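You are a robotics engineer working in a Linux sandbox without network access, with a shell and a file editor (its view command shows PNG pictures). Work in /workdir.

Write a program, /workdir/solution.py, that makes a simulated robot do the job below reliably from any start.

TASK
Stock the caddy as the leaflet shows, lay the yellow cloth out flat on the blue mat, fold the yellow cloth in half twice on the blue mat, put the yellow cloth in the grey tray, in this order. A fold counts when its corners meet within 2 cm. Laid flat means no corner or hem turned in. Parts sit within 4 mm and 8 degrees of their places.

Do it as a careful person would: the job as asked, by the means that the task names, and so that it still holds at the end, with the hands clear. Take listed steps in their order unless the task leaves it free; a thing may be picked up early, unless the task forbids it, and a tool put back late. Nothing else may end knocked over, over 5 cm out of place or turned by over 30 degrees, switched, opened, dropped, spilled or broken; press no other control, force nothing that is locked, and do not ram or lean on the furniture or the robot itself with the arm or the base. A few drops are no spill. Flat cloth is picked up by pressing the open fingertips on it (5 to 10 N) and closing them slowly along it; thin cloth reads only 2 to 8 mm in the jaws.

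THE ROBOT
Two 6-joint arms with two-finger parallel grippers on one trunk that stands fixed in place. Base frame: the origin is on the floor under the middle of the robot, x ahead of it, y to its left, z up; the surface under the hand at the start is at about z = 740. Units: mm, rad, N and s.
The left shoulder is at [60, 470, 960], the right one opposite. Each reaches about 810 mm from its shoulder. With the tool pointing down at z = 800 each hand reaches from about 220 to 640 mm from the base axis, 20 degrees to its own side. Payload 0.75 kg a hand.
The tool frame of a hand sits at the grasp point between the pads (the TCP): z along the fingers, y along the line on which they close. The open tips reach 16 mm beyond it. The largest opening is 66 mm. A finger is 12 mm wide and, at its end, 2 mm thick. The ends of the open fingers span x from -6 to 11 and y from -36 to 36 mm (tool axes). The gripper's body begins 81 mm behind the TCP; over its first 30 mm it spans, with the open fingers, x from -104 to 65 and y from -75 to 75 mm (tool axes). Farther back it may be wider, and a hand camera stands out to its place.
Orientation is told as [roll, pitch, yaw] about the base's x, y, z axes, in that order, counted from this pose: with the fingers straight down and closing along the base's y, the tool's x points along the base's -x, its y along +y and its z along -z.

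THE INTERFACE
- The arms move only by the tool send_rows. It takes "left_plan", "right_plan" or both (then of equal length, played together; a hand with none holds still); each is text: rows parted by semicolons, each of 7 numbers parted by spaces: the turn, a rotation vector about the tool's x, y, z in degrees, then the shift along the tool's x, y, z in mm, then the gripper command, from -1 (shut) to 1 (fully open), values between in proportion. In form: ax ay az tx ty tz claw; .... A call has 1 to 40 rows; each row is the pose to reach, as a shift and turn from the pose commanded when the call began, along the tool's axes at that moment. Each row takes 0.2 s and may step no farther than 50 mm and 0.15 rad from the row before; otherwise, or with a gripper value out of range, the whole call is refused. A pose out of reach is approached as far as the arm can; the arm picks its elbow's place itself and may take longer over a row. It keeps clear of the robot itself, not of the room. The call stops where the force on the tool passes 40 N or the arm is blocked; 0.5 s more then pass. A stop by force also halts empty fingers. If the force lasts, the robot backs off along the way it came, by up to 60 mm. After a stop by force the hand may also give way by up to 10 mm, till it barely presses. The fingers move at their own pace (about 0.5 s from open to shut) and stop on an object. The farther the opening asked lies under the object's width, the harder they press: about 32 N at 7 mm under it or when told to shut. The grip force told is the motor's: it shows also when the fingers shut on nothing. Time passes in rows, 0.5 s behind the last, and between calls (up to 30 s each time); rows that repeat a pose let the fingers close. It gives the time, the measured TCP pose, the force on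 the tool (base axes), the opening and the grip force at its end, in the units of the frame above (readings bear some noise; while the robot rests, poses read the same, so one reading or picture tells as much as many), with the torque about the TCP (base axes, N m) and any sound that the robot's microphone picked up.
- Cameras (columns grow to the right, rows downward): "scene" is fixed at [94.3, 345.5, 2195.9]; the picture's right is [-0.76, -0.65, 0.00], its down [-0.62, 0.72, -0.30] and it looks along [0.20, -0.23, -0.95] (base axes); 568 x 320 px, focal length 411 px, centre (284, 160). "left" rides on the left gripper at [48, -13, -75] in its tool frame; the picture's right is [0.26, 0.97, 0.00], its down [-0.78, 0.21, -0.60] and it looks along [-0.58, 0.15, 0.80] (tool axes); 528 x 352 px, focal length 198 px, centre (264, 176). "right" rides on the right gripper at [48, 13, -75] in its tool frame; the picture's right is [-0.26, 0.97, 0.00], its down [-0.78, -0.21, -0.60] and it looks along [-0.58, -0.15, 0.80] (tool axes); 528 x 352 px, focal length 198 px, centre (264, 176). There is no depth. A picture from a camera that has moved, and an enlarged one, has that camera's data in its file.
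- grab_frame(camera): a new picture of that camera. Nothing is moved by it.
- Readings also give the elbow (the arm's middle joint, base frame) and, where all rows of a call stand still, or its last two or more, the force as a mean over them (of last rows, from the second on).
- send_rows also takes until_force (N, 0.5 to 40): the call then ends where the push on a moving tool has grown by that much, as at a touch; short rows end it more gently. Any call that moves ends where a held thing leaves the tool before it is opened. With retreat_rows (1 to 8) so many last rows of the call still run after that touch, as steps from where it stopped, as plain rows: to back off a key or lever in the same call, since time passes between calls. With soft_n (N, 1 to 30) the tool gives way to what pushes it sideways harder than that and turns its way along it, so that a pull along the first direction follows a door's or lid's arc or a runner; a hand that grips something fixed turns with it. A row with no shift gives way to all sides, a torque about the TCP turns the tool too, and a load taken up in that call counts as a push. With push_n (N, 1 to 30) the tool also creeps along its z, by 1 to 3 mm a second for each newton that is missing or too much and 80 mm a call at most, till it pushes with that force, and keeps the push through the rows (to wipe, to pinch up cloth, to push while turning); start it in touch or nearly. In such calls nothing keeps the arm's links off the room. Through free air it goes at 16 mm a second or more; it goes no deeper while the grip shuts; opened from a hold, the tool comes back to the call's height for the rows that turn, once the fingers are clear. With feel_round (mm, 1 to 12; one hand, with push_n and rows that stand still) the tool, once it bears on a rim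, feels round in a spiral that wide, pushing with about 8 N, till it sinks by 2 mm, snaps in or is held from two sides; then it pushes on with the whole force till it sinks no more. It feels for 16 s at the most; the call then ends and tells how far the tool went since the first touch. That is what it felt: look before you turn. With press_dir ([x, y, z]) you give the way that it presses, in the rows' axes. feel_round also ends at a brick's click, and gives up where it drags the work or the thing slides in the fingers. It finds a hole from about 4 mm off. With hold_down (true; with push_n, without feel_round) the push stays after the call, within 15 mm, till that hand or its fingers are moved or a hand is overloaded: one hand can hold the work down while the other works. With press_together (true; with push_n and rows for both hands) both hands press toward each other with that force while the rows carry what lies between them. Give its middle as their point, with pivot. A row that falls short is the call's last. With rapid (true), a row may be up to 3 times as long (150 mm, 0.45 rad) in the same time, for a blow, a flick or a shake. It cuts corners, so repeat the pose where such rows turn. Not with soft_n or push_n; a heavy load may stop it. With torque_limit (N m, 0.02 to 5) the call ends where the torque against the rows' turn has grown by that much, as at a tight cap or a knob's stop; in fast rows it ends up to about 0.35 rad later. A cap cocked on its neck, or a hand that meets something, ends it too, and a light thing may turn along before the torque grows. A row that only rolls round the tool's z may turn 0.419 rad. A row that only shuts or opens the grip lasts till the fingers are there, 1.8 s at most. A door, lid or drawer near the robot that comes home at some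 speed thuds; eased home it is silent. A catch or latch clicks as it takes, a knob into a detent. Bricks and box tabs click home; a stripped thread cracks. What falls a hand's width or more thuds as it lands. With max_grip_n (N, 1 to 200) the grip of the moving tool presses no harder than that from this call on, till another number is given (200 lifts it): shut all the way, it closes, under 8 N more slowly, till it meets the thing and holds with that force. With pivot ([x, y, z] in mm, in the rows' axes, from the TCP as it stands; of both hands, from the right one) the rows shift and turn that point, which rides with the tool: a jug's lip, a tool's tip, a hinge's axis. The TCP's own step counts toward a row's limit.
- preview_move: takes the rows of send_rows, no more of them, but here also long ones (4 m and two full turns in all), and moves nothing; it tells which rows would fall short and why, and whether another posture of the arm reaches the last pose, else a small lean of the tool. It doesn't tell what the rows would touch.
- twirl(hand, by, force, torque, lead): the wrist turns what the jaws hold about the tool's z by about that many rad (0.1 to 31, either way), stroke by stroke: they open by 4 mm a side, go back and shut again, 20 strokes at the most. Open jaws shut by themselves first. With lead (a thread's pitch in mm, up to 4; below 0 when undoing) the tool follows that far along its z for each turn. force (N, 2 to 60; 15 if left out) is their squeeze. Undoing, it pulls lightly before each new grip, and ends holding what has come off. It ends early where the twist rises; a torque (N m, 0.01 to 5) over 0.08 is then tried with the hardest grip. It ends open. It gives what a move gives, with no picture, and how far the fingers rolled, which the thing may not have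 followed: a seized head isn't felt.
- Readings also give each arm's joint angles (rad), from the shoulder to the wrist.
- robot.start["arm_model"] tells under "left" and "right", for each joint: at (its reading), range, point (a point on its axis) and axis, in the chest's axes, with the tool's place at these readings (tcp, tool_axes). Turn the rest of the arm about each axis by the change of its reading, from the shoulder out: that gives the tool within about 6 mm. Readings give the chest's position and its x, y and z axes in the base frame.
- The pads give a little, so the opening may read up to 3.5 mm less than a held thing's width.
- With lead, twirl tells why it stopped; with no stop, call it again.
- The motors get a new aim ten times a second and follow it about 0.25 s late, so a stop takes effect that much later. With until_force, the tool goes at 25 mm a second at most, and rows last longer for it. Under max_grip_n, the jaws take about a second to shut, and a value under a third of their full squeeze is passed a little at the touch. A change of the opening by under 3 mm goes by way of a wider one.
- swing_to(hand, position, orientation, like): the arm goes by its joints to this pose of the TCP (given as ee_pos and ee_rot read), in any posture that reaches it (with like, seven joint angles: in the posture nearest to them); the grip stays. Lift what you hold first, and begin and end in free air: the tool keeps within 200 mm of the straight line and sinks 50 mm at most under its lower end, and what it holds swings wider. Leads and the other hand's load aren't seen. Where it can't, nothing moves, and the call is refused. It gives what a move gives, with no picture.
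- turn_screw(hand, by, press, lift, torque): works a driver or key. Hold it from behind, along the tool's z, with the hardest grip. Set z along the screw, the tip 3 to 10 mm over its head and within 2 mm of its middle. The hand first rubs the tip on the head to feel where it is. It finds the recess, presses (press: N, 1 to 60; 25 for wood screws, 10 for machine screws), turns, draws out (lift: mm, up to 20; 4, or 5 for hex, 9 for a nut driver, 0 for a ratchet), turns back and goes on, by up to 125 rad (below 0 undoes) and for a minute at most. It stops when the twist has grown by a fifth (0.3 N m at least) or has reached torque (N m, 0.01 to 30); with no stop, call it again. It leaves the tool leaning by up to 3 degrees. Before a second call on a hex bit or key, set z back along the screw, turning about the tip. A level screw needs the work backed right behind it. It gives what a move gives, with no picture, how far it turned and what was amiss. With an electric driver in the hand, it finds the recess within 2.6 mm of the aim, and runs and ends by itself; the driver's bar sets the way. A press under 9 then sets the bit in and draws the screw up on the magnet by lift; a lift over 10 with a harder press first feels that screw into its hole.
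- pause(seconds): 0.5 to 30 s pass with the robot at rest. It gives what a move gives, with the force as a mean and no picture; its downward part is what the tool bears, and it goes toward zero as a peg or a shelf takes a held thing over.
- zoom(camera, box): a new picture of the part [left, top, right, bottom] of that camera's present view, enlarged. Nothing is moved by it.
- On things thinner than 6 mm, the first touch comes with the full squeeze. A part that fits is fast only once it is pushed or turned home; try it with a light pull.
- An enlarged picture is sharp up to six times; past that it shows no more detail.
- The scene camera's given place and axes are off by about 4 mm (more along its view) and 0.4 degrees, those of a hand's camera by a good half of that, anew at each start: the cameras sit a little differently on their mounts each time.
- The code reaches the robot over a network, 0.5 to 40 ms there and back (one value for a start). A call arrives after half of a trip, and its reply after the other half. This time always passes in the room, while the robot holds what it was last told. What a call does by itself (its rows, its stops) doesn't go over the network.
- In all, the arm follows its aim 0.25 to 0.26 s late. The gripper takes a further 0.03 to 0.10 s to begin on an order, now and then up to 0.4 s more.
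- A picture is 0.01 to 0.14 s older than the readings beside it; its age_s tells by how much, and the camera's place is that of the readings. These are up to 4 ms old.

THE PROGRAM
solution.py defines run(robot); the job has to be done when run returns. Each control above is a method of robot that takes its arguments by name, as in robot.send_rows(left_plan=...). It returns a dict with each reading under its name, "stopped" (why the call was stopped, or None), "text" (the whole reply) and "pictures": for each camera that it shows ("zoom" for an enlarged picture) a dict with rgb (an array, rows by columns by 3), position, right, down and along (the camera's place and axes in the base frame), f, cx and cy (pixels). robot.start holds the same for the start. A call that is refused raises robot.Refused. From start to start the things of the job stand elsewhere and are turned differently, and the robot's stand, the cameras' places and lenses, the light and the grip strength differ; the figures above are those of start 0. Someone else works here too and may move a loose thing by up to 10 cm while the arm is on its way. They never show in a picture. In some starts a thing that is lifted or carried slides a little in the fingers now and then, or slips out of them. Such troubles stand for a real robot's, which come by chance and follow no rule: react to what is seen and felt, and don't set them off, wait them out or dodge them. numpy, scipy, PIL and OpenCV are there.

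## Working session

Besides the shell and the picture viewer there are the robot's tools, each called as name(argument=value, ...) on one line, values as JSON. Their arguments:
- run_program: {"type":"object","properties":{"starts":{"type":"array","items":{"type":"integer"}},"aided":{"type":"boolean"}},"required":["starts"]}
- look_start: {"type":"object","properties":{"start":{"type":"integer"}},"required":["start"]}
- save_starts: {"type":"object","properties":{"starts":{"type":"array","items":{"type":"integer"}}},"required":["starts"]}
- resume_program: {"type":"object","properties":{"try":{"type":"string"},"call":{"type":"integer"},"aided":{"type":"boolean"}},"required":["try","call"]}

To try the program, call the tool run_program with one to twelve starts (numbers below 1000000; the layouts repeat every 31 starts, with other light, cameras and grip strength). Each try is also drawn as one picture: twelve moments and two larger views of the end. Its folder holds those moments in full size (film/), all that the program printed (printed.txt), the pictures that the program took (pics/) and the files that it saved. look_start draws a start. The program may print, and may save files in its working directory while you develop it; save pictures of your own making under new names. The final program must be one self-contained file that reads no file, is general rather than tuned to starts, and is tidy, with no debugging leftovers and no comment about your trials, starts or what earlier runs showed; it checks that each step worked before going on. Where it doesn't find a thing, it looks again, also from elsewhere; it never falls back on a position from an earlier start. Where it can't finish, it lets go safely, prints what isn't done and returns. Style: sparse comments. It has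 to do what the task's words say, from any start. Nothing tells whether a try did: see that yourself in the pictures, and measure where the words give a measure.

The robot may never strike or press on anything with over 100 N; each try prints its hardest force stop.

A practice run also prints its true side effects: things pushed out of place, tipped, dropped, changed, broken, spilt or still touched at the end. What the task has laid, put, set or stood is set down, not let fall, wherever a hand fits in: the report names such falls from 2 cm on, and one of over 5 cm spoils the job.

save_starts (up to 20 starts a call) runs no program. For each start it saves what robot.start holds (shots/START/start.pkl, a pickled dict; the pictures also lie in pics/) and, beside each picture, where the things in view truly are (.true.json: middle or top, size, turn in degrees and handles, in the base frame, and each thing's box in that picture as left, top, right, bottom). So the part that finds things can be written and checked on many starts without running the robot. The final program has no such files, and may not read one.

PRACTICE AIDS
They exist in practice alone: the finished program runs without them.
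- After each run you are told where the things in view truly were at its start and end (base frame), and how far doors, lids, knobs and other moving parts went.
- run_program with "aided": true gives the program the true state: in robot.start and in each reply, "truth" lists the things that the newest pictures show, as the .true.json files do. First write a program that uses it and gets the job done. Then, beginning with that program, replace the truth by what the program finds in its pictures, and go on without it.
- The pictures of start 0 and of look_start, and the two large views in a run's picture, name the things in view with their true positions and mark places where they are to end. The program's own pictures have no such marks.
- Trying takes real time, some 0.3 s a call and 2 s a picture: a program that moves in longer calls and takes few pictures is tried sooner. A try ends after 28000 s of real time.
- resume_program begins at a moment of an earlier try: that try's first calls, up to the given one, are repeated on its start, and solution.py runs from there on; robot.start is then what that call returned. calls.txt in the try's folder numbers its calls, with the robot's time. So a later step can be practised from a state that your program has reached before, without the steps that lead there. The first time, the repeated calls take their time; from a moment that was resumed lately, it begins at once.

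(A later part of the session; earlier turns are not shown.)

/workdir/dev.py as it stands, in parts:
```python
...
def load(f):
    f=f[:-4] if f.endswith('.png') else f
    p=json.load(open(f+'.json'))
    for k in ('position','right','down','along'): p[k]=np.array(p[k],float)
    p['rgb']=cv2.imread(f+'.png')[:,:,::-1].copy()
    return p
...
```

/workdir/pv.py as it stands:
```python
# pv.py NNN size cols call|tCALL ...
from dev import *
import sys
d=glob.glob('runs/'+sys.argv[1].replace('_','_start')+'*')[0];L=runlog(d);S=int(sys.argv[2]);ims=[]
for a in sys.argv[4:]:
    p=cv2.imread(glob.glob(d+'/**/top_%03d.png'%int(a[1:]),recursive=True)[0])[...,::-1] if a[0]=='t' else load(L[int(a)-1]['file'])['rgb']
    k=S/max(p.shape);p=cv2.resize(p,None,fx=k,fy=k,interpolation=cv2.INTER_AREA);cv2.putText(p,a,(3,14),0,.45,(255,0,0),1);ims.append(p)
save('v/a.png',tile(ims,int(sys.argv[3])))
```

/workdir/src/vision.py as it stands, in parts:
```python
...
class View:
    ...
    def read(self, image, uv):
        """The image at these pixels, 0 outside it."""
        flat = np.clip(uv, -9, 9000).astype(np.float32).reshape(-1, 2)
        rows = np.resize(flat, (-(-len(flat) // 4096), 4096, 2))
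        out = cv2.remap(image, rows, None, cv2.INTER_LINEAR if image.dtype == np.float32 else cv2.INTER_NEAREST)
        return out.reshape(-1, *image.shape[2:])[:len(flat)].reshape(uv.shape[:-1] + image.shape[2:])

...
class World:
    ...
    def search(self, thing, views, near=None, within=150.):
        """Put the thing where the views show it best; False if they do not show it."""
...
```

View /workdir/v/a.png

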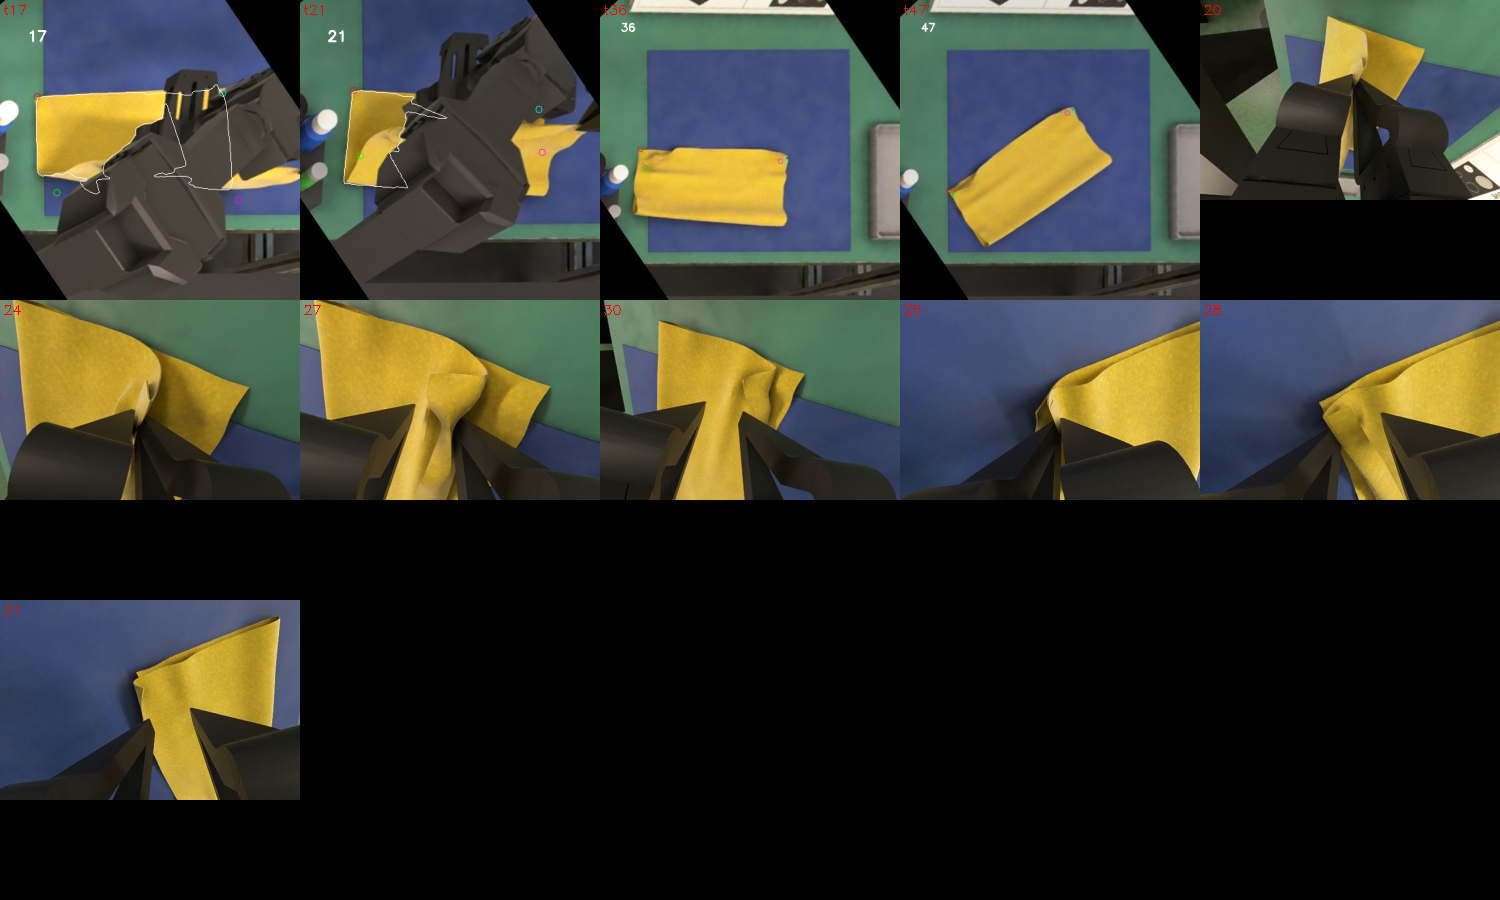

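```bash
cd /workdir && python - <<'E'
import pickle
L=pickle.load(open('runs/096_start125/log.pkl','rb'))
for i,l in enumerate(L):
    r=l['reply'];c=[t for t in r.get('truth',[]) if 'caddy' in t['name']]
    if i>=28 and 'left_ee_pos' in r: print(i+1,c and c[0]['middle'],r['left_ee_pos'],r['left_ee_rot'],r['left_contact_force'],r['right_ee_pos'],r['right_ee_rot'],r['stopped'])
E
cat src/job.py; ls runs/096_start125/film
```

```text
# ---------------------------------------------------------------- looking round

HIGH = TABLE + 290


class Worker:
    def __init__(self, body, world):
        self.body, self.world = body, world

    def room(self, arm, T, gap, ignore=()):
        """The least distance of hand, forearm and load, at this pose, from the other things."""
        X = arm.shape(T, gap, 1)
        X += [apply(T @ p.local(), p.hull(16)) for p in self.world.parts if p.holder is arm and p not in ignore]
        return self.world.clearance(np.vstack(X), ignore)

    def way_to(self, arm, T):
        """Up, across above whatever stands between, and down to T."""
        A = arm.goal
        for z in np.arange(max(min(A[2, 3], T[2, 3]), TABLE + 50), HIGH + 200, 25):
            up, over = (arm.within_reach(shifted(P, max(0, z - P[2, 3]) * UP)) for P in (A, T))
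            way = [up] + arm.route(up, over)
            if z > HIGH or all(self.room(arm, P, OPEN) > 16 for P in way[1:-1]):
                return way + [T]
        return arm.route(A, T)

    def travel_all(self, poses, **options):
        for arm in poses:
            arm.trim *= .5
        self.body.follow({arm: self.way_to(arm, T) for arm, T in poses.items()}, **{'speed': 230., **options})
        for arm in poses:
            if arm.adrift and arm.goal[2, 3] > TABLE + 150:
                with contextlib.suppress(self.body.robot.Refused):
                    self.body.swing(arm, arm.goal)

    def travel(self, arm, T, **options):
        self.travel_all({arm: T}, rest=1, **options)

    def park(self, arm):
        self.travel(arm, arm.pointing(at(arm.shoulder[:2] * [1, 1.35] + [270, 0], HIGH)))

    def find_mat(self):
        mat = self.world.mat
        if not (self.locate(mat, [self.world.look('scene')])
                or any(self.locate(mat, self.sweep(self.body.left, [station])[:1])
                       for station in ((-.9, 500, 0), (-.7, 420, .8), (-1.1, 420, -.8)))):
            raise Failed('the blue mat was not found')

    def calibrate(self, arm):
        """Look at the mat in several postures to learn how arm and camera truly stand."""
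        world, views, fitted = self.world, [], 0
        out = toward(arm.bearing(world.mat.xy))
        distance = norm(world.mat.xy - arm.shoulder[:2])
        for back, aside, z, spin, lean in ((90, 110, 300, -1.3, -.1), (170, 0, 400, 0, -.2),
                                           (90, -110, 300, 1.3, -.1), (260, 0, 220, 0, .25)):
            p = at(arm.shoulder[:2] + out * min(distance - back, 500) + perp(out) * aside, TABLE + z)
            self.travel(arm, arm.pointing(p, arm.bearing(p) + spin, lean), opening=OPEN)
            views.append(world.look(arm.side))
            fitted += bool(world.fit(views[-1], world.mat))
        if fitted < 2:
            raise Failed('the %s hand camera does not find the mat' % arm.side)
        return views

    def sweep(self, arm, stations):
        views = []
        for bearing, distance, spin in stations:
            bearing, spin = np.sign(arm.shoulder[1]) * np.array([bearing, spin])
            p = at(arm.shoulder[:2] + toward(bearing) * distance, HIGH + 20)
            self.travel(arm, arm.pointing(p, bearing + spin))
            views += [self.world.look(arm.side)]
        return views + [self.overview()]

    def overview(self):
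        return self.world.zoom('scene', block((TABLE, 230, 800, -120, 640), (TABLE + 120, 230, 800, -120, 640), (2, 2, 2)))

    def locate(self, thing, views, near=None):
        world = self.world
        before = thing.base, world.x.copy(), world.P.copy()
        if world.search(thing, views, near):
            if isinstance(thing, Leaflet) or any([world.fit(view, thing, .45) for view in views]):
                return True
        thing.base, world.x[:], world.P = before
        return False

    def seek(self, thing):
        """Look for a thing from more and more places."""
        views = []
        for stations in ([(-.9, 470, 0), (-.1, 400, 0)], [(-.5, 560, .9), (-1.1, 300, -.6), (.2, 500, -1)]):
            views += self.sweep(self.body.right if thing is self.world.tray else self.body.left, stations)
            if self.locate(thing, views):
                return views
        raise Failed('the %s was not found' % thing.name)

    def refresh(self, views, *others):
        """Follow whatever has been moved since it was last seen."""
        world = self.world
        for thing in world.things[3:]:
            if thing.base is not None and not (thing.holder or thing.stocked or thing in others) \
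                    and world.gone(thing, views):
                note('GONE', thing.name)
                self.locate(thing, views, thing.xy)
        for part in world.parts:
            if part.stocked:
                world.put(part, pose(world.caddy.seat(part)))

    def survey(self):
        body, world = self.body, self.world
        for arm in body.arms.values():
            body.swing(arm, arm.tool)
        self.park(body.right)
        self.find_mat()
        views = self.calibrate(body.left)
        views = self.sweep(body.left, [(-.5, 520, .3), (0, 480, -.4), (0, 250, -.3)]) + views + [world.look('scene')]
        world.fit(views[-1], world.mat)
        for thing in world.things[1:]:
            if not self.locate(thing, views) and thing is not world.tray:
                self.seek(thing)
        return views  # DEV
00_477s.png
01_477s.png
02_503s.png
03_503s.png
04_503s.png
05_503s.png
06_531s.png
07_531s.png
08_531s.png
09_531s.png
10_542s.png
11_542s.pngTraceback (most recent call last):
  File "<stdin>", line 5, in <module>
KeyError: 'middle'
```

```bash
cd /workdir && python - <<'E'
import pickle
L=pickle.load(open('runs/096_start125/log.pkl','rb'))
for i,l in enumerate(L):
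    r=l['reply'];c=[t for t in r.get('truth',[]) if t['name']=='cleaning caddy']
    if i>=12 and 'left_ee_pos' in r: print(i+1,c and list(c[0].values())[1],r['left_ee_pos'],r['left_ee_rot'],r['left_contact_force'],r['right_ee_rot'],r['right_contact_force'],r['stopped'])
E
grep -n "def clearance" -A16 src/vision.py; grep -n "^PLINTH" src/*.py | head -1
```

```text
13 [369.0, 323.0, 757.0] [309.0, 118.8, 781.0] [0.009, 0.012, -1.627] [1.0, -2.1, -3.0] [0.007, -0.103, 1.484] [-1.0, -0.5, -4.8] None
14 [369.0, 323.0, 757.0] [310.6, 123.9, 873.8] [0.009, 0.002, -1.626] [-2.5, 4.3, 0.5] [0.01, -0.12, 1.496] [-2.8, -3.0, 0.9] None
18 [369.0, 323.0, 757.0] [378.5, 145.4, 837.6] [-0.059, -0.012, -1.627] [-3.8, 4.5, -0.9] [0.082, -0.132, 1.496] [-4.3, -5.1, 0.8] None
22 [369.0, 323.0, 757.0] [438.7, 142.9, 784.4] [-0.419, -0.037, -1.632] [-5.6, 3.9, 0.7] [0.356, -0.143, 1.504] [-8.3, -5.8, 1.1] None
23 [369.0, 323.0, 757.0] [438.5, 141.7, 771.9] [-0.487, -0.045, -1.63] [-8.0, 6.3, 0.8] [0.363, -0.141, 1.504] [-6.2, -4.8, 1.2] None
26 [369.0, 323.0, 757.0] [438.3, 141.5, 772.9] [-0.494, -0.046, -1.634] [2.3, -2.3, -2.6] [0.362, -0.147, 1.503] [3.3, 2.4, -2.4] None
29 [369.0, 323.0, 757.0] [448.0, 145.2, 817.8] [-0.489, -0.051, -1.634] [10.9, -5.8, -2.2] [0.367, -0.147, 1.515] [6.4, 5.6, -2.5] None
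32 [369.0, 323.0, 757.0] [557.5, 615.3, 987.5] [-0.021, 0.03, 0.307] [-8.5, -2.7, -2.1] [0.084, 0.014, 0.042] [1.0, 0.4, -3.3] None
34 [369.0, 323.0, 757.0] [557.7, 615.6, 987.7] [-0.021, 0.03, 0.307] [-6.0, -2.0, -2.3] [0.086, 0.127, 1.138] [-5.7, -9.3, -5.1] None
36 [369.0, 323.0, 757.0] [557.9, 615.7, 987.8] [-0.021, 0.03, 0.307] [-5.4, -1.2, -0.9] [0.082, 0.011, 0.035] [-5.0, 0.9, -0.7] None
37 [369.0, 323.0, 757.0] [420.2, 135.9, 807.1] [-0.014, -0.037, -1.6] [1.7, -1.1, 14.5] [0.078, -0.005, 1.532] [-0.9, -3.7, -11.5] None
38 [369.0, 323.0, 757.0] [422.4, 131.5, 786.1] [0.009, -0.054, -1.595] [-3.0, 3.7, 31.1] [0.071, -0.005, 1.522] [0.0, -2.8, -5.6] None
39 [369.0, 323.0, 757.0] [423.9, 130.8, 785.5] [0.016, -0.059, -1.598] [-3.2, 3.9, 38.4] [0.068, -0.007, 1.516] [-1.9, -3.6, 6.9] None
40 [369.0, 323.0, 757.0] [383.6, 102.3, 783.9] [-0.005, -0.059, -1.052] [-2.2, 3.4, 27.9] [0.035, -0.043, 2.08] [-10.4, -12.9, 1.2] None
41 [369.0, 323.0, 757.0] [367.4, 106.7, 763.0] [-0.014, 0.022, -0.892] [-1.8, 6.6, 26.8] [0.045, 0.501, 2.222] [-4.4, -10.0, 3.5] None
42 [369.0, 323.0, 757.0] [351.3, 106.7, 771.6] [-0.04, 0.072, -0.904] [-2.4, 4.2, 1.9] [0.028, 0.569, -3.091] [9.9, 0.2, -8.6] None
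43 [369.0, 323.0, 757.0] [347.9, 97.2, 778.9] [-0.033, 0.073, -0.801] [-9.3, 10.3, 1.9] [0.021, 0.576, -3.103] [8.0, -3.8, -5.0] None
44 [368.0, 343.0, 757.0] [278.3, 609.0, 974.3] [-0.045, 0.04, 0.627] [-2.3, -1.4, -1.2] [-0.057, 0.597, 3.129] [-4.6, -7.6, 1.5] None
45 [368.0, 343.0, 757.0] [284.7, 613.4, 986.5] [-0.021, 0.026, 0.622] [-3.8, -1.8, -2.3] [-0.057, 0.597, 3.129] [-4.6, -6.6, 1.0] None
46 [368.0, 343.0, 757.0] [285.1, 613.0, 986.8] [-0.017, 0.026, 0.619] [-2.2, -0.8, -0.4] [0.079, 0.009, 0.056] [10.8, -0.4, 1.8] None
534:    def clearance(self, X, ignore=()):
535-        """The least distance from these points to anything that stands on the bench."""
536-        least = min(60., np.maximum(X[:, 0] - PLINTH[0], X[:, 2] - PLINTH[1]).min())
537-        for thing in self.things[1:]:
538-            if thing.base is not None and thing not in ignore and not thing.holder:
539-                local = apply(inv(thing.pose), X)
540-                local = local[norm(local[:, :2]) < thing.radius + least]
541-                least = thing.distance(local).min(initial=least)
542-        return least
src/keep070.py:723:PLINTH = 178., 845.
```

```bash
cd /workdir && python - <<'E'
import pickle,glob,re,collections
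L=pickle.load(open('runs/096_start125/log.pkl','rb'))
f=lambda t:[x for x in t.split('\n') if not re.match(r'(left|right)_|time_s|chest',x)]
for i in (40,41,42,43): print(i+1,L[i]['call'],[len(v.split(';')) for v in L[i]['args'].values()],str(f(L[i]['reply']['text']))[:600])
C=collections.Counter()
for r in glob.glob('runs/09[01]*'):
    for l in pickle.load(open(r+'/log.pkl','rb')):
        if l['call']=='send_rows' and 'text' in l['reply']:
            for x in f(l['reply']['text']):
                for y in x.split(';'): C[re.sub(r'[\d.]+','N',y)[:130]]+=1
for k,v in C.most_common(22): print(v,k)
E
```

```text
41 send_rows [18, 18] ['right hand out of reach, approached as far as the arm can: row 6 (row 6: joint 2 at its end (1 is at the shoulder); short by 2.0 mm and 0.07 rad)', "left joints allow a turn about the tool's z of: [2.967, 0.0]", "right joints allow a turn about the tool's z of: [4.189, -1.745]", 'the right wrist leant on something, up to 9 N']
42 send_rows [9, 9] ['left hand out of reach, approached as far as the arm can: row 8 (row 8: the arm would meet the other arm; short by 18.0 mm and 0.017 rad)', "left joints allow a turn about the tool's z of: [2.967, -2.967]", "right joints allow a turn about the tool's z of: [0.698, -1.047]", 'the right wrist leant on something, up to 13 N']
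43 send_rows [40, 40] ['left hand out of reach, approached as far as the arm can: row 1 (row 1: the arm would meet the other arm; short by 5.0 mm and 0.035 rad)', "left joints allow a turn about the tool's z of: [3.142, -2.967]", "right joints allow a turn about the tool's z of: [0.698, -1.047]"]
44 send_rows [13, 13] ["left joints allow a turn about the tool's z of: [2.967, -2.967]", "right joints allow a turn about the tool's z of: [4.887, -1.047]", 'the right wrist leant on something, up to 9 N']
7896 left joints allow a turn about the tool's z of: [N, -N]
6084 right joints allow a turn about the tool's z of: [N, -N]
759 stops so far: N, the hardest at N N
135  the commanded pose is now the measured one
58 stopped in row N (right hand): the held thing left the tool
57  short by N mm and N rad)
55 stopped in row N (left hand): the held thing left the tool
24 left hand out of reach, approached as far as the arm can: row N (row N: the arm would meet the other arm
19 stops so far: N
18 right joints allow a turn about the tool's z of: [N, N]
15 right hand out of reach, approached as far as the arm can: row N (row N: the arm would meet the other arm
13 right hand out of reach, approached as far as the arm can: row N (row N: joint N at its end (N is at the shoulder)
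11 stopped in row N (right hand): the force on the tool passed its limit at N N (the readings are from after the stop)
8 left joints allow a turn about the tool's z of: [N, N]
6 stopped in row N (left hand): the force on the tool passed its limit at N N (the readings are from after the stop)
3 left hand out of reach, approached as far as the arm can: row N (row N: the arm is stretched
3 stopped in row N (left hand): the arm was blocked (arm near the other arm)
1 left hand out of reach, approached as far as the arm can: row N (row N: joint N at its end (N is at the shoulder)
1 left hand out of reach, approached as far as the arm can: row N (row N: the arm would meet the robot's body
1 stopped in row N (left hand): the arm was blocked (arm near the robot's body)
1 stopped in row N (right hand): the force on the tool passed its limit at N N (the readings are from after the stop) (hand on the o
1 heard: thud
```

```bash
cd /workdir && python - <<'E'
import pickle,glob,re,collections,numpy as np
o=[]
for r in sorted(glob.glob('runs/09[01]*')):
    L=pickle.load(open(r+'/log.pkl','rb'));t=0
    for i,l in enumerate(L):
        R=l['reply']
        if 'time_s' not in R: continue
        m=re.search(r'(\w+) hand out of reach.*can: (rows? [\d, -]+).*: (.*); short by ([\d.]+)',R['text'])
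        if m and l['call']=='send_rows': o.append('%s[%d] %s %s/%d %.1fs %s %s'%(r[-3:],i+1,m[1][0],m[2],len(l['args'][m[1]+'_plan'].split(';')),R['time_s']-t,m[3][:7]+m[3][-9:-4],m[4]))
        t=R['time_s']
print(' | '.join(o))
E
```

```text
101[294] l row 4 /8 1.4s the armother 6.0 | 101[296] l row 1 /5 0.8s the armother 32.0 | 101[297] l row 1 /21 0.8s the armother 19.0 | 101[301] r row 7 /9 2.0s the armother 7.0 | 101[302] l row 3 /10 1.1s the armother 13.0 | 101[306] l row 1 /14 2.0s the armother 8.0 | 104[360] l row 18 /19 4.7s the armother 5.0 | 104[363] l row 1 /2 1.3s the armother 9.0 | 104[364] l row 1 /3 0.7s the armother 41.0 | 108[527] r row 6 /10 1.9s joint 2shoul 4.0 | 108[528] r row 1 /3 0.7s joint 2shoul 9.0 | 108[529] r row 1 /2 0.8s joint 2shoul 11.0 | 109[275] r row 14 /25 4.0s joint 6shoul 18.0 | 109[277] r row 1 /13 0.9s joint 6shoul 25.0 | 109[278] r row 1 /24 1.3s joint 6shoul 26.0 | 109[279] l row 4 /22 1.9s the armstret 31.0 | 109[280] l row 2 /3 0.9s the armstret 4.0 | 109[281] r row 3 /10 1.1s joint 6shoul 45.0 | 109[317] r row 14 /24 4.3s joint 6shoul 16.0 | 109[319] r row 1 /13 1.0s joint 6shoul 22.0 | 109[320] r row 1 /24 1.5s joint 6shoul 26.0 | 109[321] l row 3 /22 1.7s the armstret 32.0 | 109[323] r row 2 /10 0.9s joint 6shoul 22.0 | 109[339] l row 24 /24 5.7s joint 2shoul 9.0 | 109[472] l row 27 /28 6.4s the armother 4.0 | 109[475] l row 1 /2 1.4s the armother 29.0 | 109[476] l row 2 /7 0.9s the armother 5.0 | 109[477] l row 1 /4 0.8s the armother 31.0 | 111[389] l row 27 /28 6.3s the armother 5.0 | 111[392] l row 1 /2 1.3s the armother 15.0 | 111[393] l row 1 /3 0.8s the armother 45.0 | 111[394] l row 1 /3 0.7s the armother 21.0 | 111[395] l row 1 /10 1.2s the armother 26.0 | 111[397] l row 1 /1 0.8s the armother 11.0 | 111[399] r row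 1 /3 0.9s the armother 14.0 | 111[400] r row 1 /29 0.8s the armother 22.0 | 111[407] l row 4 /4 1.4s the armother 11.0 | 111[408] l row 1 /3 0.7s the armother 43.0 | 111[409] l row 1 /3 0.7s the armother 13.0 | 111[410] l row 1 /10 1.3s the armother 19.0 | 111[411] l row 1 /1 0.7s the armother 10.0 | 111[413] r row 1 /3 0.8s the armother 6.0 | 111[414] r row 1 /28 0.7s the armother 27.0 | 111[416] r row 1 /25 0.9s the armother 24.0 | 111[419] r row 19 /25 4.4s the armother 4.0 | 111[420] l row 2 /24 1.0s the armot's  26.0 | 111[422] l row 2 /4 1.0s the armother 4.0 | 111[423] r row 1 /6 1.0s the armother 14.0 | 111[426] r row 1 /4 0.8s the armother 11.0 | 131[450] r row 7 /10 2.1s joint 2shoul 4.0 | 131[451] r row 1 /2 1.2s joint 2shoul 11.0
```

```bash
cd /workdir; python - <<'E'
import sys,glob,re,numpy as np
nm=np.linalg.norm
def CL(l): return np.array([int(x) for x in re.findall(r'-?\d+',l.split(']]')[0])]).reshape(4,3)
for r in sorted(glob.glob('runs/089*')+glob.glob('runs/091*')):
    N=[re.sub(r'^\[\d+\] ','',l) for l in open(r+'/notes.txt').read().split('\n')];o=[]
    for l in N:
        if l.startswith('cloth') and float(l.split(']]')[1].split()[0])>.93:
            C=CL(l);f=(C[:,2]-743)*.5;o.append(int((nm(C[0]-C[2])+f[0]+f[2]-nm(C[1]-C[3])-f[1]-f[3])*.707))
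    print(r[-3:],o[:9],[l[l.index('['):] for l,m in zip(N,N[1:]+['']) if l.startswith('plan') and l.endswith('40)]')][:1])
E
```

```text
100 [] []
t76 [16, 6, 6] ["[('left', [273.0, -4.0], 0, 23, 40), ('right', [273.0, -105.0], 8, 6, 40)]"]
t77 [] []
t78 [14, 8] ["[('left', [311.0, 19.0], 0, 23, 40), ('right', [307.0, -79.0], 8, 6, 40)]"]
t79 [17, 2, 9] ["[('left', [300.0, -60.0], 0, 23, 40), ('right', [313.0, -159.0], 8, 6, 40)]"]
t80 [] []
t81 [1] ["[('left', [277.0, -5.0], -8, 22, 40), ('right', [275.0, -108.0], 8, 6, 40)]"]
t95 [21, 4] ["[('left', [284.0, 25.0], -8, 22, 40), ('right', [282.0, -76.0], 8, 6, 40)]"]
t96 [0] ["[('left', [291.0, 9.0], 0, 23, 40), ('right', [297.0, -94.0], 8, 6, 40)]"]
t97 [13, 15] ["[('left', [390.0, 63.0], -88, 0, 30), ('right', [507.0, -218.0], -8, 5, 40)]"]
t98 [12, 6, 0] ["[('left', [314.0, -2.0], 0, 23, 40), ('right', [316.0, -97.0], 8, 6, 40)]"]
t99 [9, 11] ["[('left', [453.0, 120.0], -88, 0, 40), ('right', [319.0, -71.0], -88, 0, 40)]"]
124 [20, 13, 12, 11, 12, 8, 1, 14] ["[('left', [313.0, -7.0], 0, 28, 40), ('right', [303.0, -93.0], 8, 6, 40)]"]
125 [0, -8, 9, 7, 24, 27, 8] []
126 [6, 0, 4, 5, 7, 2] ["[('left', [288.0, 24.0], -8, 22, 40), ('right', [295.0, -79.0], 8, 6, 40)]"]
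127 [] []
128 [12, 5, 29] []
129 [30, 19, 31, 33, 30, 29, 27, 4, 36] []
130 [6, 6, -26, -2, 12, 13] ["[('left', [377.0, -10.0], 0, 0, 40), ('right', [519.0, -182.0], -88, 0, 40)]"]
131 [12] ["[('left', [504.0, 131.0], -88, 0, 40), ('right', [360.0, -45.0], -88, 0, 40)]"]
132 [32, 23, 33, 34, 33, 34, 35, 21, 21] ["[('left', [360.0, 146.0], -88, 0, 40), ('right', [382.0, -104.0], 0, 0, 40)]"]
133 [] []
134 [0, 0, 6, 1, 21, 16, 16, 16, 23] ["[('left', [613.0, 57.0], -79, 34, 40), ('right', [426.0, -86.0], -88, 0, 40)]"]
135 [4, -10, -16, -6, -18, -16, -24] []
```

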